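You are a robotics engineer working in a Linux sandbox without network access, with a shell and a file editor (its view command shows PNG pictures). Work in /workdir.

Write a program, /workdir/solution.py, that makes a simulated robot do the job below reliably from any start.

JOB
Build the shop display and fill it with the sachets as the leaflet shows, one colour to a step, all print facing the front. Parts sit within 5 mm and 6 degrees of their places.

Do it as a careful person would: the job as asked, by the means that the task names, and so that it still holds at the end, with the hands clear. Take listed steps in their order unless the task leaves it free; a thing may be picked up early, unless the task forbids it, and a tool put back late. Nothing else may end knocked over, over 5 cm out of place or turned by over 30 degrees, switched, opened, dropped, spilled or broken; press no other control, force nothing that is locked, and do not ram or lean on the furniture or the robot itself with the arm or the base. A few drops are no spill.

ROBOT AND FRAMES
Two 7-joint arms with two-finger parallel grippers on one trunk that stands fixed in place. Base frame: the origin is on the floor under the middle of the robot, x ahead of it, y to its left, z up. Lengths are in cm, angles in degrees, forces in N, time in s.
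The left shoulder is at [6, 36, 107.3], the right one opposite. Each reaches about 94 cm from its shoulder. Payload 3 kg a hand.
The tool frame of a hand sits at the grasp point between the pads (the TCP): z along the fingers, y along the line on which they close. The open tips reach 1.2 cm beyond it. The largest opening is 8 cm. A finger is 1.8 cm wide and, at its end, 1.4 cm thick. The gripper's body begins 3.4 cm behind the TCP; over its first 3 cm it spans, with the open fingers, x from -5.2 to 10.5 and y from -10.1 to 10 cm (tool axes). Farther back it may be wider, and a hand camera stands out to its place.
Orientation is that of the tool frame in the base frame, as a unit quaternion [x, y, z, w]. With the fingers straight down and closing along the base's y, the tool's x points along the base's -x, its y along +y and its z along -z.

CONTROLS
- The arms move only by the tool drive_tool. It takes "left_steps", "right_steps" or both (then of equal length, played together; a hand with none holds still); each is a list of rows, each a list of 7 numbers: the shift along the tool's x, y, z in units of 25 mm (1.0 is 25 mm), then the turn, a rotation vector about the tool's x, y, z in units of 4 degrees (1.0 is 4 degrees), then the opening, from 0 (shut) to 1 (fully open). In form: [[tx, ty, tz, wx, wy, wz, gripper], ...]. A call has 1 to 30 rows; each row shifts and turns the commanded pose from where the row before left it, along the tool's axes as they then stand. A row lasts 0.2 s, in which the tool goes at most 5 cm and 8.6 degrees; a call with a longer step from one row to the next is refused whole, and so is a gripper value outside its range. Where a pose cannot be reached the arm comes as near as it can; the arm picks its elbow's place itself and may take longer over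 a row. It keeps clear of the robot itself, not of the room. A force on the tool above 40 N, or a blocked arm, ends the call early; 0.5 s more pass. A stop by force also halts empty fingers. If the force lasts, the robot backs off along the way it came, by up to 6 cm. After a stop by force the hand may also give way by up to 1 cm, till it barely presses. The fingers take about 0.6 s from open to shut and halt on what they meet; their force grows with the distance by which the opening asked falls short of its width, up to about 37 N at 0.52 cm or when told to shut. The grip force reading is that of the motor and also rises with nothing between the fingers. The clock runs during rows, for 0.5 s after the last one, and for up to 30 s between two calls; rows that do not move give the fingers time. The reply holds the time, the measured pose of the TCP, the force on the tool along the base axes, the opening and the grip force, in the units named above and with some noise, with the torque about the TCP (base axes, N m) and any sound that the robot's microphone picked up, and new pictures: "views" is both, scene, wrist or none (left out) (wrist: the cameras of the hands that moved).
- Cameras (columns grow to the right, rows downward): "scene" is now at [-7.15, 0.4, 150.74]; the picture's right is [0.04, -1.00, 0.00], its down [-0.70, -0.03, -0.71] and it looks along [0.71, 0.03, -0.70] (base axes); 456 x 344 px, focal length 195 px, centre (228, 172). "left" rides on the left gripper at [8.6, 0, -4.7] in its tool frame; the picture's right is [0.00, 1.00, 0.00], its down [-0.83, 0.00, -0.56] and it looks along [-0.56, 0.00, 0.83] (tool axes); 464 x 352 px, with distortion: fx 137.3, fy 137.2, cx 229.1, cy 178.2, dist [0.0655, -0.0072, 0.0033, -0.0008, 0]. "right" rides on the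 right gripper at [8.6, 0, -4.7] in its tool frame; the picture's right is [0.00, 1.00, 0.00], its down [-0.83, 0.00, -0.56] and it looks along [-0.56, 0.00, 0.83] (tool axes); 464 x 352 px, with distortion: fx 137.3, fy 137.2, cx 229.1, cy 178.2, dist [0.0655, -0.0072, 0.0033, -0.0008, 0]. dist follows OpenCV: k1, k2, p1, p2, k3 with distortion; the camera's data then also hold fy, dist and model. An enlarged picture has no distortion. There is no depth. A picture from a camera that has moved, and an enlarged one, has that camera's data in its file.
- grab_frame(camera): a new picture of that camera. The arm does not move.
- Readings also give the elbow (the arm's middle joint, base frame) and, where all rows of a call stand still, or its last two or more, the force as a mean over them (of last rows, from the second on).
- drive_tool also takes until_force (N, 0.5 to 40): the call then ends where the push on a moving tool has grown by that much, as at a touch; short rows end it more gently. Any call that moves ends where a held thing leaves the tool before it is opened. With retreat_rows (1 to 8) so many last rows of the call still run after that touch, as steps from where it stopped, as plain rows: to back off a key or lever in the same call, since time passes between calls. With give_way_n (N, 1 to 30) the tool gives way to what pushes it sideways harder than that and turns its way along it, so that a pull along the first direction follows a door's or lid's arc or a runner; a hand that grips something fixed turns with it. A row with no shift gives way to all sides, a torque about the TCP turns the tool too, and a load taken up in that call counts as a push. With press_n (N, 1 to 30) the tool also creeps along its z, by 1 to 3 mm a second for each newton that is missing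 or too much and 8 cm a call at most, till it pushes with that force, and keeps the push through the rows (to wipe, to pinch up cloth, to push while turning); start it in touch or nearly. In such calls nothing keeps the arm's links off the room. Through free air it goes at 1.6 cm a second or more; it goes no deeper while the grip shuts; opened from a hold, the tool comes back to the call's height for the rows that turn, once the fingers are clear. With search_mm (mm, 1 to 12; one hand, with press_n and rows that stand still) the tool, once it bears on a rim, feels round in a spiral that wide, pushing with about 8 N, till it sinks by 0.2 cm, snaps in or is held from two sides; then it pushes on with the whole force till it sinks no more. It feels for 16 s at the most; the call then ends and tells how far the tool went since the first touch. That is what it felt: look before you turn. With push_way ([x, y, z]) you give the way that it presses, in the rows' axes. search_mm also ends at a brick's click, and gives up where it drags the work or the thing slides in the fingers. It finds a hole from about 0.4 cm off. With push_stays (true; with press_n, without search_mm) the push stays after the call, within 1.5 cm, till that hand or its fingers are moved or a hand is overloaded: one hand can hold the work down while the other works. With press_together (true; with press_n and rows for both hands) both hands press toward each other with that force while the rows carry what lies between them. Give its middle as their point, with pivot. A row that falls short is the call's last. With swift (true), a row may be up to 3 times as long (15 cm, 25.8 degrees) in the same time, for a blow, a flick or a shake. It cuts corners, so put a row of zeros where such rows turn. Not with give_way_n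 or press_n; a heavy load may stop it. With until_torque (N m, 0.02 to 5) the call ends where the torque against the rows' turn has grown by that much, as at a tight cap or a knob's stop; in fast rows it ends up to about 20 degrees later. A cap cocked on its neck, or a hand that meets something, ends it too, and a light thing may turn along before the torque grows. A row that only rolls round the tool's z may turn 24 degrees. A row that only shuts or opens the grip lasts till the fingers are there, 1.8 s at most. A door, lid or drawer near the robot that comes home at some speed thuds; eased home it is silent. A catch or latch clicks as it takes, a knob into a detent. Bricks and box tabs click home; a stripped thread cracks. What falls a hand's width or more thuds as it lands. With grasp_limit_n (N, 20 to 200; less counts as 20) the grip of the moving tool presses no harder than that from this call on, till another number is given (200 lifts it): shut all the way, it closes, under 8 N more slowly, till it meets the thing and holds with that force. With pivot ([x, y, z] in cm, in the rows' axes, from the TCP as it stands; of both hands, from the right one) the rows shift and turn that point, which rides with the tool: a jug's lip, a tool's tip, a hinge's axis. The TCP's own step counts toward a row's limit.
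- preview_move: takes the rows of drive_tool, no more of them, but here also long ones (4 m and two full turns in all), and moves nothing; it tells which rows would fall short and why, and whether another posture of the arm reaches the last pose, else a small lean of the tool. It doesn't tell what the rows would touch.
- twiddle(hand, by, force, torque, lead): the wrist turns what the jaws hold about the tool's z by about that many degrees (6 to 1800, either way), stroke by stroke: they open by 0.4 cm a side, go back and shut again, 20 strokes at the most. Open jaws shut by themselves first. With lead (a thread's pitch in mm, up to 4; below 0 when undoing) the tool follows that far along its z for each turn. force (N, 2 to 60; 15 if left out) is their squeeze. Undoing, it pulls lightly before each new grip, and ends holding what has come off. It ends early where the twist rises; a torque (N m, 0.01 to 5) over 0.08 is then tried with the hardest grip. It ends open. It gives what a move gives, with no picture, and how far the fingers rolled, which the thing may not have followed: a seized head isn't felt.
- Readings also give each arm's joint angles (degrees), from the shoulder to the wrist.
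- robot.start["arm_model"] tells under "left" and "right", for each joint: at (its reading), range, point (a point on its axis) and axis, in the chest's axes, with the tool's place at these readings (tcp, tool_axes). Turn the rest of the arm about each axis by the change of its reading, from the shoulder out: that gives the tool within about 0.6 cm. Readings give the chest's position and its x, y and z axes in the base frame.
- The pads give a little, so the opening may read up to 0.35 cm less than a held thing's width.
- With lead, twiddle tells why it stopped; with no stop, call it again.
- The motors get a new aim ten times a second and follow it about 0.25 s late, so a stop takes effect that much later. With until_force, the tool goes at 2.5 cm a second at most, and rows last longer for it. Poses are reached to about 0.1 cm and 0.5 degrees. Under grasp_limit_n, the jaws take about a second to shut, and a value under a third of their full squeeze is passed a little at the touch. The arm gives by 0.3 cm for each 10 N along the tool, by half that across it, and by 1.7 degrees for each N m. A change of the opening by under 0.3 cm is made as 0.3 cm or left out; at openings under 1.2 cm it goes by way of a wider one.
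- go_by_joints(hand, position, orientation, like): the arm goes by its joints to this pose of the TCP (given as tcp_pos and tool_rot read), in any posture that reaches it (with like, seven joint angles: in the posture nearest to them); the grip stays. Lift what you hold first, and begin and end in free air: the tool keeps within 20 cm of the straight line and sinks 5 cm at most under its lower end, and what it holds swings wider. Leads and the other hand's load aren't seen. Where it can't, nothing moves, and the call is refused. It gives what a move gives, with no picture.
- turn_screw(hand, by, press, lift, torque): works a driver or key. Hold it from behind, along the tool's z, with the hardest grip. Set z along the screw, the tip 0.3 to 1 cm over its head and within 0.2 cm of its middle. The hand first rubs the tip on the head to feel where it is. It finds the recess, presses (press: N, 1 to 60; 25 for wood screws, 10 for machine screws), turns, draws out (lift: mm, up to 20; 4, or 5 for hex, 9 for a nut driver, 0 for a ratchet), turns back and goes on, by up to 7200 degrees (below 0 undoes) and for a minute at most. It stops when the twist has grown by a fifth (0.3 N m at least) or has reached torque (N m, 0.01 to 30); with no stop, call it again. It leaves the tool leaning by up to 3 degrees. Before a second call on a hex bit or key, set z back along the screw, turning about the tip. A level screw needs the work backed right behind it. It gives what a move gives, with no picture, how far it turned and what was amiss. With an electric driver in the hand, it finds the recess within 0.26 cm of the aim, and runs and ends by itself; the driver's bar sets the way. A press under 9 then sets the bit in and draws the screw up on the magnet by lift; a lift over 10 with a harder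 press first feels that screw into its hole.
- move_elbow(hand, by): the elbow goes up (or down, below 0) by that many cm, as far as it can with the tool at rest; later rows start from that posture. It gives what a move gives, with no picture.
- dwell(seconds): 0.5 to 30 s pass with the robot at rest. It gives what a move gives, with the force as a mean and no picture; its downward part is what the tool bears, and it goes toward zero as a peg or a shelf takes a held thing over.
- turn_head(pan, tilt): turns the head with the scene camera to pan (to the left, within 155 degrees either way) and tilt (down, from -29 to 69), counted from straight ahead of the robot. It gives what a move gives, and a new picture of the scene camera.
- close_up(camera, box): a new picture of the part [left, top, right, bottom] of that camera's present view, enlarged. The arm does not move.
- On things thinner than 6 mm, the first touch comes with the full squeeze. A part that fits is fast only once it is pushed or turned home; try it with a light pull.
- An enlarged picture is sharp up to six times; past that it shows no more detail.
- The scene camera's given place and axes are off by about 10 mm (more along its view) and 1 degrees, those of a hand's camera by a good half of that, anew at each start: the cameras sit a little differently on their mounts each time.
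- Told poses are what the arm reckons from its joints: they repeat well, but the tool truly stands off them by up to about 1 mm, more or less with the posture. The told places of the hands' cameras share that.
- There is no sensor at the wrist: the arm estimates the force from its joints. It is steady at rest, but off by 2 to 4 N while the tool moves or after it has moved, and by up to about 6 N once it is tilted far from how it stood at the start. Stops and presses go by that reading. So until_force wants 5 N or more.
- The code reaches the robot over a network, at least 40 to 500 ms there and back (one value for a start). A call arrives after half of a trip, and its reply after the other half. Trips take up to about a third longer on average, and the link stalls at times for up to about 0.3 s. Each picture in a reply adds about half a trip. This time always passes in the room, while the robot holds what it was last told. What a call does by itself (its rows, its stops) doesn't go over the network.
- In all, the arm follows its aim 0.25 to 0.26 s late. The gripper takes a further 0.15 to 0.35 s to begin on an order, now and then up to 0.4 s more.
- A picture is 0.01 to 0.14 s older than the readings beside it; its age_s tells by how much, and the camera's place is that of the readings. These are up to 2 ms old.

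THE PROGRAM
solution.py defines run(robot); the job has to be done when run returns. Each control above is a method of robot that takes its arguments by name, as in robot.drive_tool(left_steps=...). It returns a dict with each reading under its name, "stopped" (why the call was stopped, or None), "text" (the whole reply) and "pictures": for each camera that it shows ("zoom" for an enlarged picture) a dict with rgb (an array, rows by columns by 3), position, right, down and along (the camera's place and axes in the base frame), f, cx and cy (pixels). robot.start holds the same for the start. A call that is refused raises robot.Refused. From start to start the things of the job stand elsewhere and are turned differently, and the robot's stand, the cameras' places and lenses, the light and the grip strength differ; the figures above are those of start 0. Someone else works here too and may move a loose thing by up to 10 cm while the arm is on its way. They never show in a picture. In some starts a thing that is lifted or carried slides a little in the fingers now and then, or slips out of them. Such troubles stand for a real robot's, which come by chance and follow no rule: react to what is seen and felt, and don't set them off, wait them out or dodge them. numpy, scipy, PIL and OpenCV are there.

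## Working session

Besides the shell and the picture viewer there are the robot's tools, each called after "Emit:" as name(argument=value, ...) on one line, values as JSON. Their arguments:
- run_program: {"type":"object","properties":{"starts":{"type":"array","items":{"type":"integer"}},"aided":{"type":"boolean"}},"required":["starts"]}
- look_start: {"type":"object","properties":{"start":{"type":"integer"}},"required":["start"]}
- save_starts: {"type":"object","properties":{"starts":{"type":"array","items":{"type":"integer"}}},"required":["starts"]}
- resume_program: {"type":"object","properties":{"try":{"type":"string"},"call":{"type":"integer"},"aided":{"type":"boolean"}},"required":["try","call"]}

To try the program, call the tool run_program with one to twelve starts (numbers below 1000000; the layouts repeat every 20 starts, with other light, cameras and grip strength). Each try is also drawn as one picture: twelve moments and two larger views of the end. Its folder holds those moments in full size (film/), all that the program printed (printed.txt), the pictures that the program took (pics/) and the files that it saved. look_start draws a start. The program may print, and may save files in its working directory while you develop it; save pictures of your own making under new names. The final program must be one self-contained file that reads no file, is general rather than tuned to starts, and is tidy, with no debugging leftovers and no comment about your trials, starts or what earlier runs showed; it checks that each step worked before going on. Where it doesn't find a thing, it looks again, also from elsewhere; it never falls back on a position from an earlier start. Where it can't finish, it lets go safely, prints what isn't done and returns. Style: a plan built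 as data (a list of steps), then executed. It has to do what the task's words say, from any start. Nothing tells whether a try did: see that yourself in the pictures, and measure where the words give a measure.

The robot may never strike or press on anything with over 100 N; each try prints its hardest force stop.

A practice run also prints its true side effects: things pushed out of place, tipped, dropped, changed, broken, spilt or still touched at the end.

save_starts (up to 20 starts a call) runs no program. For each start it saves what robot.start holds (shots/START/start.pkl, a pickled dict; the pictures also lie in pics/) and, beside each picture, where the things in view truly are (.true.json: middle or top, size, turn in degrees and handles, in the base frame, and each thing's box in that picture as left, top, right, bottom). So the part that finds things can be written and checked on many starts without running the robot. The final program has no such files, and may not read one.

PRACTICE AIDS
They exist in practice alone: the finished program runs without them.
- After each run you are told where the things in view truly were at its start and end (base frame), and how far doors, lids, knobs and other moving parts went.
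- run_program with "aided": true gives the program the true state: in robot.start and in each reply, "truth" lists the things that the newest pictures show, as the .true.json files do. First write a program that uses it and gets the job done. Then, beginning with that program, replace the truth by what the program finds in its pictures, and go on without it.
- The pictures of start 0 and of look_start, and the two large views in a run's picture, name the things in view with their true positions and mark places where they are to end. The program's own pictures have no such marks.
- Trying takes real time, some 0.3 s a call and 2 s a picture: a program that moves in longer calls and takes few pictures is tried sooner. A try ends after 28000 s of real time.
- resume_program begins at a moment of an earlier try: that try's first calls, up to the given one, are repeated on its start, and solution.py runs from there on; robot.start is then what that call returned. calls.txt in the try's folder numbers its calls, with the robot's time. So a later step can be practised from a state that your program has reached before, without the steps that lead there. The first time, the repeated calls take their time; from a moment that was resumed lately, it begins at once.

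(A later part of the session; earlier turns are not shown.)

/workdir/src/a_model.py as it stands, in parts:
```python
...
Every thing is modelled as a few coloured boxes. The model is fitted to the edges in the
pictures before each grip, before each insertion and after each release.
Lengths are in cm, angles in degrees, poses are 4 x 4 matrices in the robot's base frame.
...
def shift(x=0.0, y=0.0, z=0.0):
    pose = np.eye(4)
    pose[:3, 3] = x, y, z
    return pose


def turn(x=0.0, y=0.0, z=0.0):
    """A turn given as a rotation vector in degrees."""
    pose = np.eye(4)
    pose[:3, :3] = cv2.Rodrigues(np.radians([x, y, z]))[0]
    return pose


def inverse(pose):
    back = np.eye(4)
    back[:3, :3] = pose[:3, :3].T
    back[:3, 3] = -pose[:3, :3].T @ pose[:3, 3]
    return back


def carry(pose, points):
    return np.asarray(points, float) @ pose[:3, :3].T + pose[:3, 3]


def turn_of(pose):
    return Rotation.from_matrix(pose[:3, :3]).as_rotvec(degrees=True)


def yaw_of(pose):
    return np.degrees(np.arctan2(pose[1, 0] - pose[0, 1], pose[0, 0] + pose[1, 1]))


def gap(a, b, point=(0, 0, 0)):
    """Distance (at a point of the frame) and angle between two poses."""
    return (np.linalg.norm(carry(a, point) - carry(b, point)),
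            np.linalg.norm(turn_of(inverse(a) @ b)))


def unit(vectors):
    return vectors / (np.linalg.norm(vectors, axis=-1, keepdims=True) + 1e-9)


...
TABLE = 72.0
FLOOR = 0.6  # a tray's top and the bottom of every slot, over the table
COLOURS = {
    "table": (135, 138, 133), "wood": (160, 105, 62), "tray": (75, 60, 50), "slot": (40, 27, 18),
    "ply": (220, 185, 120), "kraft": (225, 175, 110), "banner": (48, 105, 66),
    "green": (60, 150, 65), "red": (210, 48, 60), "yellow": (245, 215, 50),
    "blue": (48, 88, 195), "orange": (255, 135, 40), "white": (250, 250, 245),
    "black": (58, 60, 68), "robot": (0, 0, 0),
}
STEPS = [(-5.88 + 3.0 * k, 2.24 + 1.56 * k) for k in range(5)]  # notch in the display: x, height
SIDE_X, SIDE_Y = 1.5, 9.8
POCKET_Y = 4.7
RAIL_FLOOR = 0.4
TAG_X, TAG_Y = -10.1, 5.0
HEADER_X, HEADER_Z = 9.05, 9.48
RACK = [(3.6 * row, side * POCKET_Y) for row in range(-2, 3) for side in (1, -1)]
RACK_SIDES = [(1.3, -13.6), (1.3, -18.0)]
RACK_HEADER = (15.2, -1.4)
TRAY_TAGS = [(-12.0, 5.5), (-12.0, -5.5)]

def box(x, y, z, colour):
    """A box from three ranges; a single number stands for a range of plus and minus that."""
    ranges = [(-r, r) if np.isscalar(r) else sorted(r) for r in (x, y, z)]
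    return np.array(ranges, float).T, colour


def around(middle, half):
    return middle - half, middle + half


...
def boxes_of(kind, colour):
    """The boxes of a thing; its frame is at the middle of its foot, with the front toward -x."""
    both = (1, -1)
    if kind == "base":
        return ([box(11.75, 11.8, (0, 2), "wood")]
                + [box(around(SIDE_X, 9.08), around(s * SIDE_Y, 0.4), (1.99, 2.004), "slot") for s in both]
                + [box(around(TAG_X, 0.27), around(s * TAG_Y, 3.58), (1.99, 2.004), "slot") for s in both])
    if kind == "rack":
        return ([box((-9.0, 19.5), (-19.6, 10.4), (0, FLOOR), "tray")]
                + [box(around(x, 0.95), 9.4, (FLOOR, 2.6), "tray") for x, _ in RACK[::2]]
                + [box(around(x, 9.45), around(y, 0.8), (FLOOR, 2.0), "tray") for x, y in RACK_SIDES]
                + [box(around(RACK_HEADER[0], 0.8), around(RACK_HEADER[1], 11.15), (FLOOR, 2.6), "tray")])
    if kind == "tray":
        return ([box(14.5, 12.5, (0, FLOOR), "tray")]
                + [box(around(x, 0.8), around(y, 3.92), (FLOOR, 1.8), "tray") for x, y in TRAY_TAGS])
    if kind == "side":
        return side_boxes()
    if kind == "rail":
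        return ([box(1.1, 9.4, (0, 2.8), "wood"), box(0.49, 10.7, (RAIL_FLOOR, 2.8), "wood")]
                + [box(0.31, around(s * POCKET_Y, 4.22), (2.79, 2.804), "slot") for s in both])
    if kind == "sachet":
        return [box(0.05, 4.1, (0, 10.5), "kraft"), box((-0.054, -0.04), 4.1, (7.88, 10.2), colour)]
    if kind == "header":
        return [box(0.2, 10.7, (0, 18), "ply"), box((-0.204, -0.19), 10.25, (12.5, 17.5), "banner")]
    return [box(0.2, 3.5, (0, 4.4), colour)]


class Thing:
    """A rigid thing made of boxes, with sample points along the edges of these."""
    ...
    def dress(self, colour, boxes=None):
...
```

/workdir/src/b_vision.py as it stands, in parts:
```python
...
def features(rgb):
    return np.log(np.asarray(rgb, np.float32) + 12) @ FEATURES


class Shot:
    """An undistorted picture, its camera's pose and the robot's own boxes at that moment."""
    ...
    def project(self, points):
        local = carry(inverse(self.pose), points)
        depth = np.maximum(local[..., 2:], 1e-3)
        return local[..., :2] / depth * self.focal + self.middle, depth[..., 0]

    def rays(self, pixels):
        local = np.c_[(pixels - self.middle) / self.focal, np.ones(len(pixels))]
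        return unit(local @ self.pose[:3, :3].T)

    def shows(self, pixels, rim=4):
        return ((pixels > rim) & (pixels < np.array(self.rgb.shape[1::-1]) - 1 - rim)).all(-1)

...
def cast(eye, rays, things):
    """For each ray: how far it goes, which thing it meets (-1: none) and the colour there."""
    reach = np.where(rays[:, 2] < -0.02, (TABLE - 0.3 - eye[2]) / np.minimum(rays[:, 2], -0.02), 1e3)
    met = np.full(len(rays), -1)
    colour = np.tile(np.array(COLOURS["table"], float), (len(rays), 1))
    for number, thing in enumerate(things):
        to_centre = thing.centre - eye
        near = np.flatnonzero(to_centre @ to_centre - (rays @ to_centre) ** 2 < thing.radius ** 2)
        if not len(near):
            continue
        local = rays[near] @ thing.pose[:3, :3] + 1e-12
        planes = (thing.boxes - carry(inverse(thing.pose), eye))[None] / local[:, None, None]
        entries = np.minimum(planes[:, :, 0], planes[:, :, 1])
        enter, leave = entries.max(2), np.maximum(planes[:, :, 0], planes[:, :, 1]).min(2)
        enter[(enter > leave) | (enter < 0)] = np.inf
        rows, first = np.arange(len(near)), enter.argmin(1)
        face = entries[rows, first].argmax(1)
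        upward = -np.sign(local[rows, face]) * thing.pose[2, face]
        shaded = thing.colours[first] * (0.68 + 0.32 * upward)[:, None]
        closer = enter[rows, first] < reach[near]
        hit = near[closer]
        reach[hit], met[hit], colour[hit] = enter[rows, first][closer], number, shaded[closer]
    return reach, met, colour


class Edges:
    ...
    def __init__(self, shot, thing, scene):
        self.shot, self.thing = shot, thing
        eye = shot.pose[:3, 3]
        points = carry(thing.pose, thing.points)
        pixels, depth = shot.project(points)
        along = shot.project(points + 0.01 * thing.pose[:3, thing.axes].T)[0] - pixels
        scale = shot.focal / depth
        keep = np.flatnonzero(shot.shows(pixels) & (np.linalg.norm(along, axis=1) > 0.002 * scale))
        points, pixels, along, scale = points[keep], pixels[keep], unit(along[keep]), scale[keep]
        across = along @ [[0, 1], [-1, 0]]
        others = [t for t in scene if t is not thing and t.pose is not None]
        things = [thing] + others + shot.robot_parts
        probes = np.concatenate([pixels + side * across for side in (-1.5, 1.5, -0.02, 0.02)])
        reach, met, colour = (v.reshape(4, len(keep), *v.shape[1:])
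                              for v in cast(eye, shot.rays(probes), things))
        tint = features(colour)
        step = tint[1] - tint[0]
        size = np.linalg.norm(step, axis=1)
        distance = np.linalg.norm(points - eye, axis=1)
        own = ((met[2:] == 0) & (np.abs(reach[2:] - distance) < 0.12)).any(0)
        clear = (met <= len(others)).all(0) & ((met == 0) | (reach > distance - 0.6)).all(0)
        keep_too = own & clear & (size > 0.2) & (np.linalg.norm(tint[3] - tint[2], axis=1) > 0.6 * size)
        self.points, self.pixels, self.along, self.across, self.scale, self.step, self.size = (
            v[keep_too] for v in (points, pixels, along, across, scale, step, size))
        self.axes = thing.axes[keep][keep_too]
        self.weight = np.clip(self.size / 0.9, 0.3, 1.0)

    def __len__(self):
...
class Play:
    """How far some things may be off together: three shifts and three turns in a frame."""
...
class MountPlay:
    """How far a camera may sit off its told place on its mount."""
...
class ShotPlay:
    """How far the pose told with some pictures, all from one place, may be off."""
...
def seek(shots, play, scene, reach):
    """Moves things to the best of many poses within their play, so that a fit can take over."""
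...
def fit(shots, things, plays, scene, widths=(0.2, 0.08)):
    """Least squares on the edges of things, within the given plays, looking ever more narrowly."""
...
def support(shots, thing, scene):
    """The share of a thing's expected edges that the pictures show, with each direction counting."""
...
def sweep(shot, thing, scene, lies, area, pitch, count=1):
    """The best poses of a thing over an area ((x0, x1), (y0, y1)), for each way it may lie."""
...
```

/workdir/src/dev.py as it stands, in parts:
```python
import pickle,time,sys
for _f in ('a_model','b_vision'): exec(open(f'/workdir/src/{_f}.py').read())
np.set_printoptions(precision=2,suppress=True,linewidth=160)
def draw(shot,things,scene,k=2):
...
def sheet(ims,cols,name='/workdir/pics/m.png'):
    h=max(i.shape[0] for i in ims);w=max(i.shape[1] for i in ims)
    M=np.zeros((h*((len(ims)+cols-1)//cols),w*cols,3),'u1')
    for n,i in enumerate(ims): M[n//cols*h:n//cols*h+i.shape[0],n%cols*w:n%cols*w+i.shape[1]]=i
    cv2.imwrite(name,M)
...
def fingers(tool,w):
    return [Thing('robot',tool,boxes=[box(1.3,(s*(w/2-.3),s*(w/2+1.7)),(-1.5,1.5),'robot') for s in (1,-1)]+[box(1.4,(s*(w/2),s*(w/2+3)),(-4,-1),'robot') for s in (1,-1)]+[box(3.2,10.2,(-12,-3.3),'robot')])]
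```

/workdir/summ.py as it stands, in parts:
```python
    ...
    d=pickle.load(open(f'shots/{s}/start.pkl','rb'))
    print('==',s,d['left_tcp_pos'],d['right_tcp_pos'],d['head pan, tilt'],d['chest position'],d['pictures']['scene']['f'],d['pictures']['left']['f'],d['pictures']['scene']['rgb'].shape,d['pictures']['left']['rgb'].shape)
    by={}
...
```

View /workdir/pics/m.png

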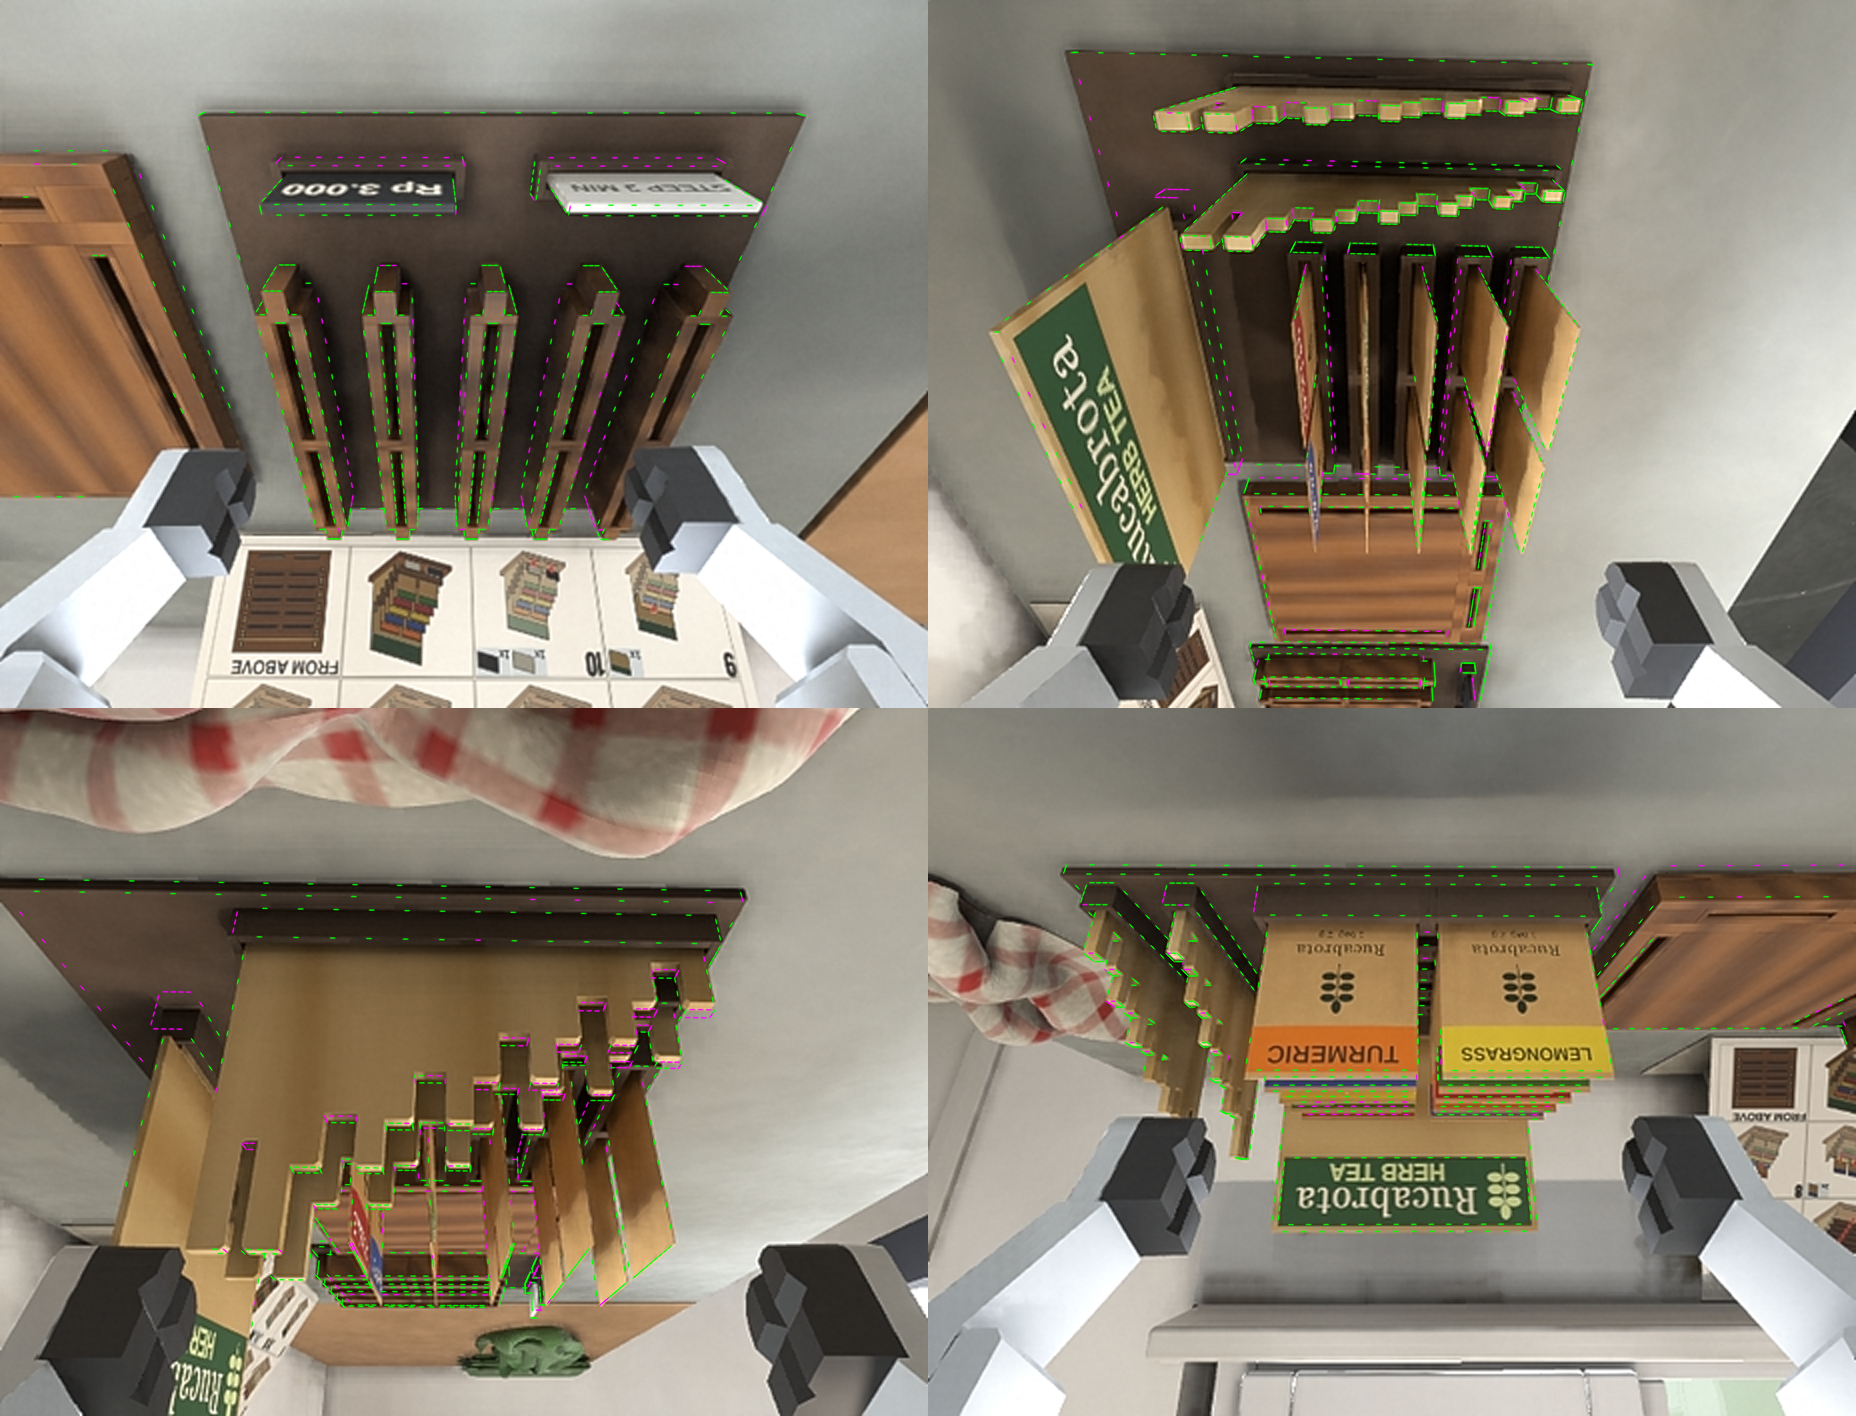

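```bash
cd /workdir; df -h . | tail -1; python3 - <<'E'
import re
p='src/a_model.py'; s=open(p).read()
s=s.replace("(-5.88 + 3.0 * k, 2.24 + 1.56 * k)","(-5.87 + 3.0 * k, 2.1 + 1.6 * k)").replace("9.05, 9.48","9.0, 9.5")
s=s.replace("(15.2, -1.4)","(15.3, -1.3)").replace("[(-12.0, 5.5), (-12.0, -5.5)]","[(-12.17, 5.5), (-12.17, -5.5)]")
s=s.replace("box((-9.0, 19.5), (-19.6, 10.4)","box((-9.08, 19.75), (-19.7, 10.1)").replace("around(x, 0.95), 9.4","around(x, 1.08), 9.35").replace("around(y, 0.8), (FLOOR, 2.0)","around(y, 0.9), (FLOOR, 2.0)").replace("11.15)","10.6)")
s=s.replace("box(around(x, 0.8), around(y, 3.92)","box(around(x, 0.7), around(y, 3.97)").replace("(0, 4.4), colour","(0, 4.2), colour")
s+='''

def clearance(a, b):
    """How far apart two things are at least; below 0 they overlap."""
    apart = np.linalg.norm(a.centre - b.centre) - a.radius - b.radius
    if apart > 3:
        return apart
    first, second = a.pose[:3, :3].T, b.pose[:3, :3].T
    crossed = np.cross(first[:, None], second[None]).reshape(9, 3)
    axes = np.r_[first, second, unit(crossed[np.linalg.norm(crossed, axis=1) > 0.01])]
    middles = [carry(t.pose, t.boxes.mean(1)) @ axes.T for t in (a, b)]
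    halves = [(t.boxes[:, 1] - t.boxes[:, 0]) / 2 @ np.abs(axes @ t.pose[:3, :3]).T for t in (a, b)]
    return (np.abs(middles[0][:, None] - middles[1]) - halves[0][:, None] - halves[1]).max(2).min()


def room(thing, others):
    """The least clearance of a thing from the table and from other things."""
    over_table = carry(thing.pose, thing.corners)[:, 2].min() - TABLE
    return min([over_table] + [clearance(thing, o) for o in others if o is not thing and o.pose is not None])
'''
open(p,'w').write(s)
p='src/b_vision.py'; s=open(p).read()
s=s.replace("(TABLE - 0.3 - eye[2])","(TABLE - 0.15 - eye[2])")
s=s.replace("""        self.weight = np.clip(self.size / 0.9, 0.3, 1.0)
""","""        in_shadow = ((met[2:] != 0) & (reach[2:] < distance + 0.4)).any(0)[keep_too]
        self.weight = np.clip(self.size / 0.9, 0.3, 1.0) * np.where(in_shadow, 0.3, 1.0)
""")
open(p,'w').write(s)
E
cat > src/c_robot.py <<'E'


# ---------------------------------------------------------------------------- the robot

DOWN = turn(y=180)  # fingers down, closing along y, the camera on the near side
OPEN = 8.0
TIP = 1.25


class Trouble(Exception):
    """A step did not work out and has to be tried anew."""


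class Slipped(Trouble):
    """The held part has left the fingers."""


def hand_boxes(opening, margin=0.0):
    half = opening / 2
    boxes = [box(2.3, 10.1, (-5.5, -3.4), "robot"), box(3.15, 10.4, (-12.0, -5.5), "robot"),
             box((-5.2, -2.5), 2.6, (-10.5, -4.8), "robot"), box((3.0, 7.5), 0.8, (-10.5, -6.2), "robot"),
             box(5.0, 5.0, (-27.0, -10.5), "robot")]
    for side in (1, -1):
        boxes += [box(0.9, (side * half, side * (half + 1.45)), (-0.9, TIP), "robot"),
                  box(1.0, (side * (half + 0.6), side * (half + 2.0)), (-2.1, -0.9), "robot"),
                  box(1.05, (side * (half + 0.6), side * (half + 2.6)), (-3.4, -2.1), "robot")]
    if not margin:
        boxes.append(box((7.2, 10.8), 1.6, (-7.5, -3.8), "robot"))
    return [(limits + [[-margin], [margin]], colour) for limits, colour in boxes]


def hand_at(pose, opening, margin=0.0):
    """The hand as a thing; with a margin, as what it may hide from a camera."""
    return Thing("robot", pose, boxes=hand_boxes(opening, margin))


def limb(start, end, radius):
    along = unit(end - start)
    across = unit(np.cross(along, (0.01, 0.02, 1)))
    pose = shift(*start)
    pose[:3, :3] = np.c_[along, across, np.cross(along, across)]
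    return Thing("robot", pose, boxes=[box((-radius, np.linalg.norm(end - start)), radius, radius, "robot")])


class Arm:
    """One arm: its readings, its commanded pose, and moves given as poses in the base frame."""

    def __init__(self, robot, name):
        self.robot, self.name = robot, name
        self.side = 1 if name == "left" else -1
        start = robot.start
        self.shoulder = np.add(start["chest position"], start["arm_model"][name]["point"][0])
        self.held = self.in_hand = None
        self.read(start)
        self.aim, self.opening = self.pose, OPEN
        picture = start["pictures"][name]
        self.camera = inverse(self.pose) @ Shot(picture, name, {}, []).told

    def read(self, reply):
        pose = shift(*reply[f"{self.name}_tcp_pos"])
        pose[:3, :3] = Rotation.from_quat(reply[f"{self.name}_tool_rot"]).as_matrix()
        self.stands_at(pose)
        self.width = reply[f"{self.name}_width"]
        self.force = np.array(reply[f"{self.name}_wrist_force"])
        self.joints = np.array(reply[f"{self.name}_joint angles"])
        self.elbow = np.array(reply[f"{self.name}_elbow"])

    def stands_at(self, pose):
        self.pose = pose
        if self.held:
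            self.held.pose = pose @ self.in_hand

    def outline(self):
        wrist = carry(self.pose, (0, 0, -20.7))
        return [hand_at(self.pose, self.width, 0.25), limb(self.shoulder, self.elbow, 8), limb(self.elbow, wrist, 8)]

    def bearing(self, pose):
        x, y, _ = carry(pose, (0, 0, -20.7)) - self.shoulder
        return np.degrees(np.arctan2(y, x))

    def split(self, pose):
        """A tool pose as its lean and its yaw, the yaw counted the way the last joint can go."""
        upright = pose @ DOWN
        middle = self.bearing(pose) - 45 * self.side
        yaw = (yaw_of(upright) - middle + 180) % 360 - 180 + middle
        return turn_of(upright @ turn(z=-yaw)), yaw

    def stretch(self, pose):
        """The distance from the shoulder to the wrist that a tool pose takes; 71.9 is the most."""
        x, y, z = carry(inverse(pose), self.shoulder)
        return np.hypot(np.hypot(x, y) - 8.8, z + 20.7)

    def between(self, start, end, step, angle=8.0):
        """Poses from start (left out) to end, at most a step and an angle apart."""
        (lean0, yaw0), (lean1, yaw1) = self.split(start), self.split(end)
        way = end[:3, 3] - start[:3, 3]
        turning = abs(yaw1 - yaw0) + np.linalg.norm(lean1 - lean0)
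        count = int(np.ceil(max(np.linalg.norm(way) / step, turning / angle, 1)))
        return [shift(*start[:3, 3] + part * way) @ turn(*lean0 + part * (lean1 - lean0))
                @ turn(z=yaw0 + part * (yaw1 - yaw0)) @ DOWN for part in np.arange(1, count + 1) / count]

    def path(self, poses, step, angle=8.0):
        return [pose for start, end in zip([self.aim] + poses, poses) for pose in self.between(start, end, step, angle)]

    def rows(self, poses):
        moves = [inverse(start) @ end for start, end in zip([self.aim] + poses, poses)]
        return [[*map(float, move[:3, 3] / 2.5), *map(float, turn_of(move) / 4), float(self.opening / OPEN)]
                for move in moves]

    def move(self, *poses, step=3.0, angle=8.0, **options):
        """Drives through poses in straight lines. Returns whether it got to the end unstopped."""
        path = self.path(list(poses), step, angle)
        for first in range(0, len(path), 30):
            part = path[first:first + 30]
            reply = self.robot.drive_tool(**{f"{self.name}_steps": self.rows(part)}, **options)
            self.read(reply)
            dmove(self, part[-1], reply, options)  #D
            self.aim = self.pose if reply["stopped"] else part[-1]
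            if self.held and (self.width < 0.1 or "left" in (reply["stopped"] or "").replace("left hand", "")):
                raise Slipped(f"the {self.held} slipped out of the fingers")
            if reply["stopped"]:
                return False
        return True

    def glide(self, *poses, step=3.0):
        """Moves through free air, and makes sure that the tool has arrived."""
        for _ in range(3):
            if not self.move(*poses, poses[-1], step=step):
                raise Trouble(f"the {self.name} hand met something on its way")
            distance, angle = gap(self.pose, self.aim)
            if distance < 0.25 and angle < 1.0:
                self.aim = shift(*0.3 * (self.pose[:3, 3] - self.aim[:3, 3])) @ self.aim
                return
            self.aim, poses = self.pose, poses[-1:]
        if distance > 0.6 or angle > 2.5:
            raise Trouble(f"the {self.name} hand does not reach its place")

    def set_opening(self, opening, **options):
        self.opening = opening
        self.move(self.aim, self.aim, **options)

    def unwind(self):
        """Brings the elbow back over the shoulder if the first joints have wound up."""
        facing = -self.side * self.bearing(self.pose)
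        if abs(self.joints[0] - facing) < 80 and abs(self.joints[2]) < 90:
            return
        like = [facing, 10, 0, float(self.joints[3]), 0, 55, float(self.joints[6])]
        try:
            self.read(self.robot.go_by_joints(hand=self.name, position=self.pose[:3, 3].tolist(), like=like,
                                              orientation=Rotation.from_matrix(self.pose[:3, :3]).as_quat().tolist()))
            self.aim = self.pose
            dlog("unwound", self.name, self.joints)  #D
        except self.robot.Refused as refusal:
            print(f"The {self.name} arm keeps its posture: {refusal}")


class Cameras:
    """Takes enlarged pictures of given places, and keeps what is known of the cameras' mounts."""

    def __init__(self, robot, arms):
        self.robot, self.arms = robot, arms
        self.mounts = {name: np.eye(4) for name in ("scene", "left", "right")}
        self.lenses = dict(robot.start["pictures"])

    def turn_head(self, pan, tilt):
        self.lenses["scene"] = self.robot.turn_head(pan=pan, tilt=tilt)["pictures"]["scene"]

    def shoot(self, camera, points, margin=2.0):
        """A picture that holds the points with a margin round them, as far as the camera sees them."""
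        lens, arm = self.lenses[camera], self.arms.get(camera)
        pose = arm.pose @ arm.camera if arm else Shot(lens, camera, self.mounts, []).pose
        points = (np.reshape(points, (-1, 1, 3)) + margin * np.r_[np.eye(3), -np.eye(3)]).reshape(-1, 3)
        local = carry(inverse(pose), points)
        local = np.c_[np.clip(local[:, :2] / np.maximum(local[:, 2:], 0.5), (-1.4, -1.1), (1.4, 1.1)), np.ones(len(local))]
        matrix = np.array([[lens["f"], 0, lens["cx"]], [0, lens.get("fy", lens["f"]), lens["cy"]], [0, 0, 1]])
        pixels = cv2.projectPoints(local, np.zeros(3), np.zeros(3), matrix, np.array(lens.get("dist", np.zeros(5))))[0][:, 0]
        full = np.array(lens["rgb"].shape[1::-1])
        half = full * np.clip((np.ptp(pixels, axis=0) / full).max(), 1 / 6, 0.8) / 2
        middle = np.clip((pixels.min(0) + pixels.max(0)) / 2, half, full - half)
        picture = self.robot.close_up(camera=camera, box=[int(v) for v in np.r_[middle - half, middle + half]])
        shot = Shot(picture["pictures"]["zoom"], camera, self.mounts, [])
        if arm:
            arm.stands_at(shot.told @ inverse(arm.camera))
        shot.robot_parts = [part for each in self.arms.values() for part in each.outline()]
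        dshot(shot, picture)  #D
        return shot
E
cat > src/d_job.py <<'E'


# ---------------------------------------------------------------------------- the job

FLAT = np.array([1, 1, 0, 0, 0, 2.5])  # the play of a thing that slides on the table
SEATED = {  # the play of a part in its slot
    "side": (0.06, 0.02, 0.02, 1.5, 0.05, 0.1), "rail": (0.04, 0.1, 0.03, 0.1, 0.8, 0.15),
    "sachet": (0.03, 0.08, 0.02, 0.1, 2.5, 0.2), "header": (0.03, 0.15, 0.02, 0.05, 1.5, 0.1),
    "tag": (0.04, 0.07, 0.02, 0.1, 2.0, 0.2),
}
DEPTH = {"side": 1.4, "rail": 1.8, "sachet": 2.4, "header": 3.4, "tag": 1.4}  # of its slot in the display
THICKNESS = {"side": 0.6, "rail": 2.2, "sachet": 0.4, "header": 0.4, "tag": 7.0}
STEP_COLOURS = ("green", "red", "yellow", "blue", "orange")


def outline(*things):
    return np.concatenate([carry(t.pose, list(itertools.product(*zip(t.low, t.high)))) for t in things])


def leaning(angle, height=1.0):
    """A plate leaning toward the front in its slot."""
    return shift(z=height) @ turn(y=-angle) @ shift(z=-height)


class Job:
    def __init__(self, robot):
        self.robot = robot
        self.left, self.right = Arm(robot, "left"), Arm(robot, "right")
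        self.cameras = Cameras(robot, {"left": self.left, "right": self.right})
        self.base, self.rack, self.tray, self.header = (Thing(kind) for kind in ("base", "rack", "tray", "header"))
        self.sides = [Thing("side") for _ in RACK_SIDES]
        self.rails = [Thing("rail") for _ in STEPS]
        self.sachets = [Thing("sachet", colour="kraft") for _ in RACK]
        self.tags = [Thing("tag", colour=colour) for colour in ("white", "black")]
        self.parts = self.sides + self.rails + self.sachets + [self.header] + self.tags
        self.scene = [self.base, self.rack, self.tray] + self.parts
        places = zip(self.sides + self.sachets + [self.header], RACK_SIDES + RACK + [RACK_HEADER])
        self.seats = {part: (self.rack, shift(x, y, FLOOR)) for part, (x, y) in places}
        self.seats.update({tag: (self.tray, shift(x, y, FLOOR)) for tag, (x, y) in zip(self.tags, TRAY_TAGS)})
        self.built = {}
        djob(self)  #D

    def other(self, arm):
        return self.right if arm is self.left else self.left

    def group(self, carrier):
        """A carrier with the parts that sit in it."""
        return [carrier] + [part for part, (where, _) in self.seats.items() if where is carrier]

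    # ------------------------------------------------------------------------ moving about

    def path_room(self, arm, poses, opening=None, ignore=()):
        """The least clearance of the hand and its load over some tool poses."""
        others = [t for t in self.scene if t is not arm.held and t not in ignore]
        others.append(hand_at(self.other(arm).pose, self.other(arm).width))
        hand = hand_at(arm.pose, arm.width if opening is None else opening)
        least = np.inf
        for pose in poses:
            hand.pose = pose
            least = min(least, room(hand, others))
            if arm.held:
                arm.held.pose = pose @ arm.in_hand
                least = min(least, room(arm.held, others))
        arm.stands_at(arm.pose)
        return least

    def travel(self, arm, target):
        """Goes up as far as the things in between need, across, and down to the target."""
        start = arm.aim
        for height in np.arange(max(start[2, 3], target[2, 3]), 122, 1.5):
            over = [shift(z=height - pose[2, 3]) @ pose for pose in (start, target)]
            if self.path_room(arm, over[:1] + arm.between(*over, 2.0, 10.0)) > 1.5:
                break
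        arm.glide(*over, target, step=2.5 if arm.held else 4.0)

    def park(self, arm):
        arm.opening = OPEN
        self.travel(arm, shift(52, 62 * arm.side, 104) @ DOWN)
        arm.unwind()

    def view_pose(self, arm, target, yaw, slant, distance, lean=0.0):
        """The tool pose whose camera sees a point from a distance, slanting from straight above."""
        eye = carry(shift(*target) @ turn(z=yaw) @ turn(y=-slant), (0, 0, distance))
        tool = turn(z=yaw) @ turn(y=-lean) @ DOWN
        return shift(*eye - (tool @ arm.camera)[:3, 3]) @ tool

    def watch(self, arm):
        """Sets a free hand's camera beside the display, to watch what the other hand brings."""
        target = self.view_pose(arm, carry(self.base.pose, (0, 0, 9)), yaw_of(self.base.pose) - 52 * arm.side, 62, 38, 22)
        if gap(arm.pose, target)[0] > 1.5:
            arm.opening = OPEN
            self.travel(arm, target)

    # ------------------------------------------------------------------------ finding things

    def overview(self):
        return self.cameras.shoot("scene", [(x, y, TABLE) for x in (42, 100) for y in (-58, 62)])

    def find_carrier(self, carrier, shot, area=((45, 95), (-50, 55))):
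        """Finds the base, the rack or the tray, with what it carries, in a wide picture."""
        parts = self.group(carrier)[1:]
        for part in parts:
            part.pose = None
        boxes = boxes_of(carrier.kind, None)
        if carrier is self.rack:
            boxes = boxes[:1] + [(limits + self.seats[part][1][:3, 3], colour) for part in parts
                                 if part.kind == "header" for limits, colour in boxes_of(part.kind, part.colour)]
        lies = [shift(z=TABLE) @ turn(z=yaw) for yaw in range(-16, 17, 4)]
        whole = Thing(carrier.kind, boxes=boxes)
        x, y, _ = sweep(shot, whole, [], lies, area, 1.0)[0][:3, 3]
        carrier.pose = sweep(shot, whole, [], lies, (around(x, 3), around(y, 3)), 0.5)[0]
        for part in parts:
            part.pose = carrier.pose @ self.seats[part][1]
        self.refit([shot], carrier, 1.0)

    def refit(self, shots, carrier, reach=0.0):
        """Fits a carrier and its parts anew. Returns how well the pictures bear that out."""
        group = self.group(carrier)
        if reach:
            seek(shots, Play(group, 0.6 * reach * FLAT), self.scene, 2 * reach)
        plays = [Play(group, 0.4 * FLAT)] + [Play([part], SEATED[part.kind]) for part in group[1:]]
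        fit(shots, group, plays, self.scene, (0.35, 0.15, 0.08))
        return support(shots, carrier, self.scene)

    def survey(self):
        for arm in (self.left, self.right):
            self.park(arm)
        self.cameras.turn_head(0, 45)
        shot = self.overview()
        for carrier in (self.base, self.rack, self.tray):
            self.find_carrier(carrier, shot)
            close = self.cameras.shoot("scene", outline(*self.group(carrier)), 3)
            rating = self.refit([close], carrier, 1.0)
            dlog("survey", carrier, ps(carrier.pose), rating)  #D
        dsnap("survey")  #D

    def calibrate(self, arm):
        """Looks at the base from several sides, to learn how the hand's camera sits on its mount."""
        shots, plays = [], []
        mount = MountPlay(self.cameras.mounts, arm.name, [0.6] * 3 + [0.7] * 3)
        first = arm is self.left
        for yaw, slant, distance, lean in ((-20, 35, 34, 10), (40, 30, 32, 0), (100, 30, 32, 0), (52, 55, 42, 25)):
            centre = carry(self.base.pose, (-2, 0, 2))
            target = self.view_pose(arm, centre, -yaw * arm.side, slant, distance, lean)
            while arm.stretch(target) > 68:
                target = shift(-1, 0.3 * arm.side) @ target
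            self.travel(arm, target)
            shots.append(self.cameras.shoot(arm.name, outline(self.base), 1.0 if shots else 3.0))
            plays.append(ShotPlay(shots[-1:], [0.03] * 3 + [0.05] * 3))
            if len(shots) == 1 and first:
                seek(shots, Play([self.base], (1.5, 1.5, 0.3, 0, 0, 2)), self.scene, 4)
                self.base.pose[2, 3] = TABLE
            fit(shots, [self.base], [Play([self.base], FLAT), mount], self.scene, (0.8, 0.4, 0.2, 0.08))
        fit(shots, [self.base], [Play([self.base], FLAT), mount] + plays, self.scene, (0.1, 0.06))
        dlog("calib", arm.name, ps(self.cameras.mounts[arm.name]), ps(self.base.pose), [round(support([s], self.base, self.scene), 2) for s in shots])  #D
        dsnap("calib")  #D
        if support(shots, self.base, self.scene) < 0.6:
            raise Trouble(f"the {arm.name} camera does not show the base where it was expected")

    def calibrate_head(self):
        """Sets the head camera's mount by the base, and moves what it has found along with it."""
        self.park(self.left)
        shot = self.cameras.shoot("scene", outline(self.base), 5)
        known = self.base.pose
        seek([shot], Play([self.base], 1.5 * FLAT), self.scene, 4)
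        fit([shot], [self.base], [Play([self.base], FLAT)], self.scene)
        correction = known @ inverse(self.base.pose)
        self.cameras.mounts["scene"] = inverse(shot.told) @ correction @ shot.pose
        for thing in self.scene:
            if thing.pose is not None:
                thing.pose = correction @ thing.pose

    def band_colour(self, shots, sachet):
        """The colour of a sachet's band against that of its paper."""
        values = []
        for shot in shots:
            points = carry(sachet.pose, [(-0.06, y, z) for y in np.linspace(-3.8, 3.8, 15) for z in (8.2, 8.5, 9.0, 9.9)])
            pixels = shot.project(points)[0]
            things = [sachet] + [t for t in self.scene if t is not sachet and t.pose is not None] + shot.robot_parts
            free = shot.shows(pixels) & (cast(shot.pose[:3, 3], shot.rays(pixels), things)[1] == 0)
            values += list(shot.read(pixels[None])[0][free])
        if len(values) < 10:
            raise Trouble("a sachet's colour band is hidden")
        return np.median(values, axis=0)

    def read_rack(self):
        arm, shots = self.right, []
        for y, slant in ((4, 42), (-12, 32)):
            self.travel(arm, self.view_pose(arm, carry(self.rack.pose, (0, y, 10)), yaw_of(self.rack.pose), slant, 30, 5))
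            shots.append(self.cameras.shoot(arm.name, outline(*self.group(self.rack)), 1.5))
        rating = self.refit(shots, self.rack, 1.5)
        seen = np.array([self.band_colour(shots, sachet) for sachet in self.sachets])
        wanted = features([COLOURS[name] for name in STEP_COLOURS * 2])
        costs = np.linalg.norm((seen - seen.mean(0))[:, None] - (wanted - wanted.mean(0)), axis=2)
        for sachet, number in zip(self.sachets, linear_sum_assignment(costs ** 2)[1]):
            sachet.dress(STEP_COLOURS[number % 5])
        rating = self.refit(shots, self.rack)
        dlog("rack", ps(self.rack.pose), rating, [s.colour for s in self.sachets], costs.min(1).max(), [round(support(shots, p, self.scene), 2) for p in self.group(self.rack)])  #D
        dsnap("rack")  #D

    def read_tray(self):
        arm, shots = self.left, []
        for y in (9, -7):
            target = self.view_pose(arm, carry(self.tray.pose, (0, y, 2)), yaw_of(self.tray.pose), 25, 34)
            while arm.stretch(target) > 68:
                target = shift(-1) @ target
            self.travel(arm, target)
            shots.append(self.cameras.shoot(arm.name, carry(self.tray.pose, [(x, y, 1) for x in (-22, 16) for y in (-16, 20)])))
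        rating = self.refit(shots, self.tray, 1.5)
        x, y, _ = self.tray.pose[:3, 3]
        lies = [shift(z=TABLE + FLOOR) @ turn(z=yaw_of(self.tray.pose) + 90 + yaw) for yaw in range(-21, 22, 3)]
        for rail, pose in zip(self.rails, sweep(shots[0], self.rails[0], self.scene, lies, (around(x + 2, 6), around(y, 14)), 0.4, 5)):
            rail.pose = pose
        for rail in self.rails:
            seek(shots, Play([rail], (0.2, 0.5, 0, 0, 0, 1.5)), self.scene, 1.2)
        fit(shots, self.rails, [Play([rail], 0.4 * FLAT) for rail in self.rails], self.scene)
        dlog("tray", ps(self.tray.pose), rating, [(ps(p.pose), round(support(shots, p, self.scene), 2)) for p in self.rails + self.tags])  #D
        dsnap("tray")  #D

    # ------------------------------------------------------------------------ sliding the carriers

    def drag(self, arm, carrier, spot, way):
        """Slides a carrier over the table under two fingertips."""
        if np.linalg.norm(way) < 1:
            return
        touch = carrier.pose @ shift(*spot) @ shift(z=TIP) @ DOWN
        arm.opening = 6.0
        self.travel(arm, shift(z=1) @ touch)
        arm.move(shift(z=-0.6) @ touch, step=0.2, until_force=8)
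        start = arm.aim
        arm.move(start, start, start, shift(*way) @ start, step=0.6, press_n=12)
        for thing in self.group(carrier):
            thing.pose = shift(*way) @ thing.pose
        arm.aim = arm.pose
        arm.glide(shift(z=5) @ arm.pose)
        self.travel(arm, self.view_pose(arm, carry(carrier.pose, (0, 0, 2)), yaw_of(carrier.pose), 30, 30))
        rating = self.refit([self.cameras.shoot(arm.name, outline(carrier), 3)], carrier, 2.0)
        dlog("dragged", carrier, way, ps(carrier.pose), rating)  #D
        dsnap("drag")  #D

    def draw_base_near(self):
        """Slides the base toward the robot till both hands reach its back with the fingers straight down."""
        start, best = self.base.pose, None
        for angle in range(-16, 17, 2):
            way, clearances = np.zeros(3), []
            while (self.right.stretch(self.base.pose @ shift(HEADER_X, 0, 31) @ DOWN) > 68
                   or self.left.stretch(self.base.pose @ shift(STEPS[-1][0], 0, 14) @ DOWN) > 67):
                way += carry(turn(z=angle), (-1, 0, 0))
                self.base.pose = shift(*way) @ start
                clearances.append(min(1.5, *(clearance(self.base, t) for t in [self.rack, self.tray] + self.rails)))
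            self.base.pose = start
            rating = np.mean(clearances + [0]) + min(clearances + [9]) - 0.003 * abs(angle)
            if best is None or rating > best[0]:
                best = rating, way
        self.drag(self.right if start[1, 3] < 0 else self.left, self.base, (-5, 0, 2), best[1])

    # ------------------------------------------------------------------------ picking

    def look_at_part(self, arm, part):
        shot = self.cameras.shoot(arm.name, outline(part), 3.0)
        if part in self.seats:
            self.refit([shot], self.seats[part][0])
        else:
            fit([shot], [part], [Play([part], 0.4 * FLAT)], self.scene, (0.35, 0.15, 0.08))
        rating = support([shot], part, self.scene)
        dlog("look", part, rating, dtruth(part))  #D
        dsnap("look")  #D
        return rating

    def grip_poses(self, arm, part):
        """Where the open fingers come down, where they shut, the way out, and their opening."""
        up = part.pose[:3, 2]
        if part.kind == "side":
            grip = part.pose @ shift(3.1, 0, 8.6) @ turn(y=-12) @ DOWN
            return grip, grip, 2.2 * up, 2.2
        if part.kind == "tag":
            grip = part.pose @ shift(0, 0, 3.3) @ turn(y=-30) @ DOWN
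            return grip, grip, 2.0 * up, OPEN
        if part.kind == "header":
            grip = part.pose @ shift(0, 0, 16.8) @ turn(z=90) @ DOWN
            return grip, grip, 2.8 * up, 3.0
        if part.kind == "rail":
            if part.pose[0, 1] > 0:
                part.pose = part.pose @ turn(z=180)
            for offset in np.arange(0, 7, 0.5):
                grip = part.pose @ shift(0, offset, 2.7) @ turn(z=-90) @ DOWN
                if arm.stretch(grip) < 70.5:
                    break
            return grip, grip, 1.0 * up, 3.6
        seat = self.rack.pose @ self.seats[part][1]
        for lean in range(2, 32):
            top = carry(part.pose, (-0.04 * min(lean - 2, 10), 0, 9.8))
            entry = shift(*top - seat[:3, 3]) @ seat @ turn(y=-lean) @ turn(z=90) @ DOWN
            if clearance(hand_at(entry, 1.9), self.header) > 0.35:
                break
        for lean in range(2, 20):
            sachet = seat @ leaning(min(lean, 8))
            grip = sachet @ shift(z=9.8) @ turn(y=min(lean, 8) - lean) @ turn(z=90) @ DOWN
            if clearance(hand_at(grip, 0.4), self.header) > 0.1:
                break
        return entry, grip, 2.8 * sachet[:3, 2], 1.9

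    def pick(self, arm, part):
        entry, grip, out, arm.opening = self.grip_poses(arm, part)
        self.travel(arm, shift(z=5) @ entry)
        self.look_at_part(arm, part)
        entry, grip, out, _ = self.grip_poses(arm, part)
        arm.glide(shift(z=4) @ entry)
        if not arm.move(entry, grip, step=0.5, angle=3, until_force=9):
            raise Trouble(f"the fingers met something over the {part}")
        arm.set_opening(0.0)
        if abs(arm.width - THICKNESS[part.kind] + 0.1) > 0.25:
            raise Trouble(f"the fingers did not close on the {part}")
        if part.kind == "sachet":
            part.pose = shift(*part.pose[:3, 1] * carry(inverse(part.pose), arm.pose[:3, 3])[1] * -1) @ arm.pose @ inverse(shift(z=9.8) @ turn(z=90) @ DOWN)
        self.seats.pop(part, None)
        in_hand = inverse(arm.pose) @ part.pose
        arm.held, arm.in_hand = part, self.squared(part, in_hand)
        arm.move(shift(*out) @ arm.aim, step=0.5)

    @staticmethod
    def squared(part, in_hand):
        """A part's pose in the hand once the pads have squared and centred it."""
        axis = np.abs(in_hand[1, :3]).argmax()
        normal = in_hand[:3, axis] * np.sign(in_hand[1, axis])
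        in_hand = turn(*np.degrees(np.cross(normal, (0, 1, 0)))) @ in_hand
        return shift(y=-carry(in_hand, part.middle)[1]) @ in_hand

    # ------------------------------------------------------------------------ inserting

    def goal(self, place):
        """The pose that a part is to have, going by where the parts that carry it stand."""
        kind, *where = place
        if kind == "side":
            return self.base.pose @ shift(SIDE_X, where[0] * SIDE_Y, FLOOR)
        if kind == "tag":
            return self.base.pose @ shift(TAG_X, where[0] * TAG_Y, FLOOR)
        if kind == "sachet":
            rail = inverse(self.base.pose) @ self.built["rail", where[0]].pose
            x, y, _ = carry(rail, (0, 0, 2.8))
            return self.base.pose @ shift(x, y + where[1] * POCKET_Y, FLOOR + STEPS[where[0]][1])
        x, z = STEPS[where[0]] if kind == "rail" else (HEADER_X, HEADER_Z)
        mouths = [carry(inverse(self.base.pose) @ self.built["side", s].pose, (x - SIDE_X, 0, z + DEPTH[kind])) for s in (1, -1)]
        x, y, _ = np.mean(mouths, axis=0)
        dlog("mouths", mouths)  #D
        return self.base.pose @ (shift(x, y, FLOOR + z - RAIL_FLOOR) if kind == "rail" else shift(x, 0, FLOOR + z))

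    def look_at_display(self, arm, focus):
        """Fits the display, and the held part if there is one, to pictures from all three cameras."""
        group = self.group(self.base)
        shots = [self.cameras.shoot(arm.name, focus, 3.0),
                 self.cameras.shoot(self.other(arm).name, np.r_[focus, outline(self.base)], 1.0),
                 self.cameras.shoot("scene", np.r_[focus, outline(self.base)], 1.0)]
        plays = [Play(group, 0.3 * FLAT)] + [Play([part], SEATED[part.kind]) for part in group[1:]]
        plays += [ShotPlay([shot], [size] * 3 + [0.1] * 3) for shot, size in zip(shots, (0.03, 0.12, 0.3))]
        if arm.held:
            group.append(arm.held)
            plays.append(Play([arm.held], (0.3, 0.01, 0.3, 0.3, 3, 0.3), arm.pose))
        fit(shots, group, plays, self.scene, (0.35, 0.15, 0.08))
        if arm.held:
            dlog("inhand", ps(inverse(arm.pose) @ arm.held.pose @ inverse(arm.in_hand)), [round(support([s], arm.held, self.scene), 2) for s in shots], dtruth(arm.held), dtruth(self.base))  #D
            arm.in_hand = inverse(arm.pose) @ arm.held.pose
        dsnap("display")  #D
        return shots

    @staticmethod
    def way_in(kind):
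        """Poses of a part, from its goal, that lead into the slot. Plates go in with one corner first."""
        depth = DEPTH[kind]
        if kind in ("rail", "header"):
            return [shift(z=depth + 0.3), shift(z=depth - 0.6)]
        half = {"side": 9.0, "sachet": 4.1, "tag": 3.5}[kind]
        frame = turn(z=90) if kind == "side" else np.eye(4)
        tilt = np.degrees(0.7 / (2 * half))

        def corner_at(y, z, angle):
            return frame @ shift(0, y - half, depth + z) @ turn(x=angle) @ shift(0, half) @ inverse(frame)

        return [corner_at(0.25, 0.3, tilt), corner_at(0.25, -0.4, tilt), corner_at(-0.1, -0.4, tilt),
                corner_at(-0.12, -0.45, 0), corner_at(0, -0.7, 0)]

    def insert(self, arm, place):
        part = arm.held
        hover = shift(z=DEPTH[part.kind] + 1.0)
        self.travel(arm, self.goal(place) @ hover @ inverse(arm.in_hand))
        for attempt in range(5):
            self.look_at_display(arm, np.r_[outline(part), carry(self.goal(place), [(0, 0, 0)])])
            goal, to_tool = self.goal(place), inverse(arm.in_hand)
            way = [goal @ pose @ to_tool for pose in self.way_in(part.kind)]
            arm.move(way[0], way[0], step=0.3, angle=2)
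            foot = carry(arm.in_hand, (0, 0, 0))
            error = shift(*np.clip(carry(way[0], foot) - carry(arm.pose, foot), -0.2, 0.2) * 0.7)
            arm.move(*(error @ pose for pose in way[1:]), step=0.15, angle=1.2, until_force=9)
            depth = -carry(inverse(goal), part.pose[:3, 3])[2] + DEPTH[part.kind]
            dlog("entry", part, depth, error[:3, 3], arm.force)  #D
            if depth > 0.5:
                arm.move(error @ goal @ shift(z=0.05) @ to_tool, step=0.3, until_force=10)
                dlog("seat", ps(inverse(goal) @ part.pose), arm.force)  #D
                if carry(inverse(goal), part.pose[:3, 3])[2] < 0.4:
                    break
            arm.move(shift(z=(goal @ hover)[2, 3] - part.pose[2, 3]) @ arm.aim, step=0.5)
            arm.glide(goal @ hover @ to_tool)
        else:
            raise Trouble(f"the {part} does not go into its slot")
        arm.held = None
        arm.set_opening(min(THICKNESS[part.kind] + 1.0, OPEN))
        part.pose = goal
        self.built[place] = part
        self.seats[part] = self.base, inverse(self.base.pose) @ goal
        arm.move(shift(z=3) @ arm.aim, step=1.0)
        arm.opening = max(arm.opening, 3.0)
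        arm.glide(shift(z=4) @ arm.aim)
        shots = self.look_at_display(arm, outline(part))
        dlog("placed", place, [round(support([s], part, self.scene), 2) for s in shots], ps(inverse(self.base.pose) @ part.pose), dtruth(part), dtruth(self.base))  #D

    def install(self, place, colour=None):
        kind = place[0]
        arm = self.left if kind in ("rail", "tag") else self.right
        stock = [p for p in self.parts if p.kind == kind and p.colour == colour and p not in self.built.values()]
        part = min(stock, key=lambda p: abs(p.pose[1, 3] - self.base.pose[1, 3]))
        if kind == "header":
            reach = arm.stretch(shift(z=10) @ self.grip_poses(arm, part)[0])
            self.drag(arm, self.rack, (0, -4, 2.6), (min(69 - reach, 0), 0, 0))
        self.pick(arm, part)
        self.watch(self.other(arm))
        self.insert(arm, place)


def run(robot):
    job = Job(robot)
    job.survey()
    job.calibrate(job.left)
    job.calibrate_head()
    job.read_tray()
    job.park(job.left)
    job.calibrate(job.right)
    job.read_rack()
    job.draw_base_near()
    for side in (1, -1):
        job.install(("side", side))
    for step in range(5):
        job.install(("rail", step))
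    for step, colour in enumerate(STEP_COLOURS):
        for side in (1, -1):
            job.install(("sachet", step, side), colour)
    job.install(("header",))
    job.install(("tag", 1), "black")
    job.install(("tag", -1), "white")
    job.park(job.left)
    job.park(job.right)
E
cat > src/z_debug.py <<'E'


import pickle as _pk, time as _tm, traceback as _tb
np.set_printoptions(precision=2, suppress=True, linewidth=250, legacy='1.25')
_D = dict(log=None, t=0, shots=[], new=[], snaps=[], truth={}, job=None, n=0)
def ps(T): return np.r_[T[:3, 3], turn_of(T)]
def dlog(*a):
    if _D['log'] is None: _D['log'] = open('log.txt', 'w')
    print(f"[{_D['t']:.0f} c{_D['n']} s{len(_D['snaps'])}]", *[round(x, 2) if isinstance(x, float) else x for x in a], file=_D['log'], flush=True)
def dmove(arm, aim, reply, options):
    extra = {k: v for k, v in reply.items() if not k.startswith(('left_', 'right_', 'chest', 'head')) and 'joints allow' not in k and k not in ('t', 'text', 'pictures', 'truth', 'stopped')}
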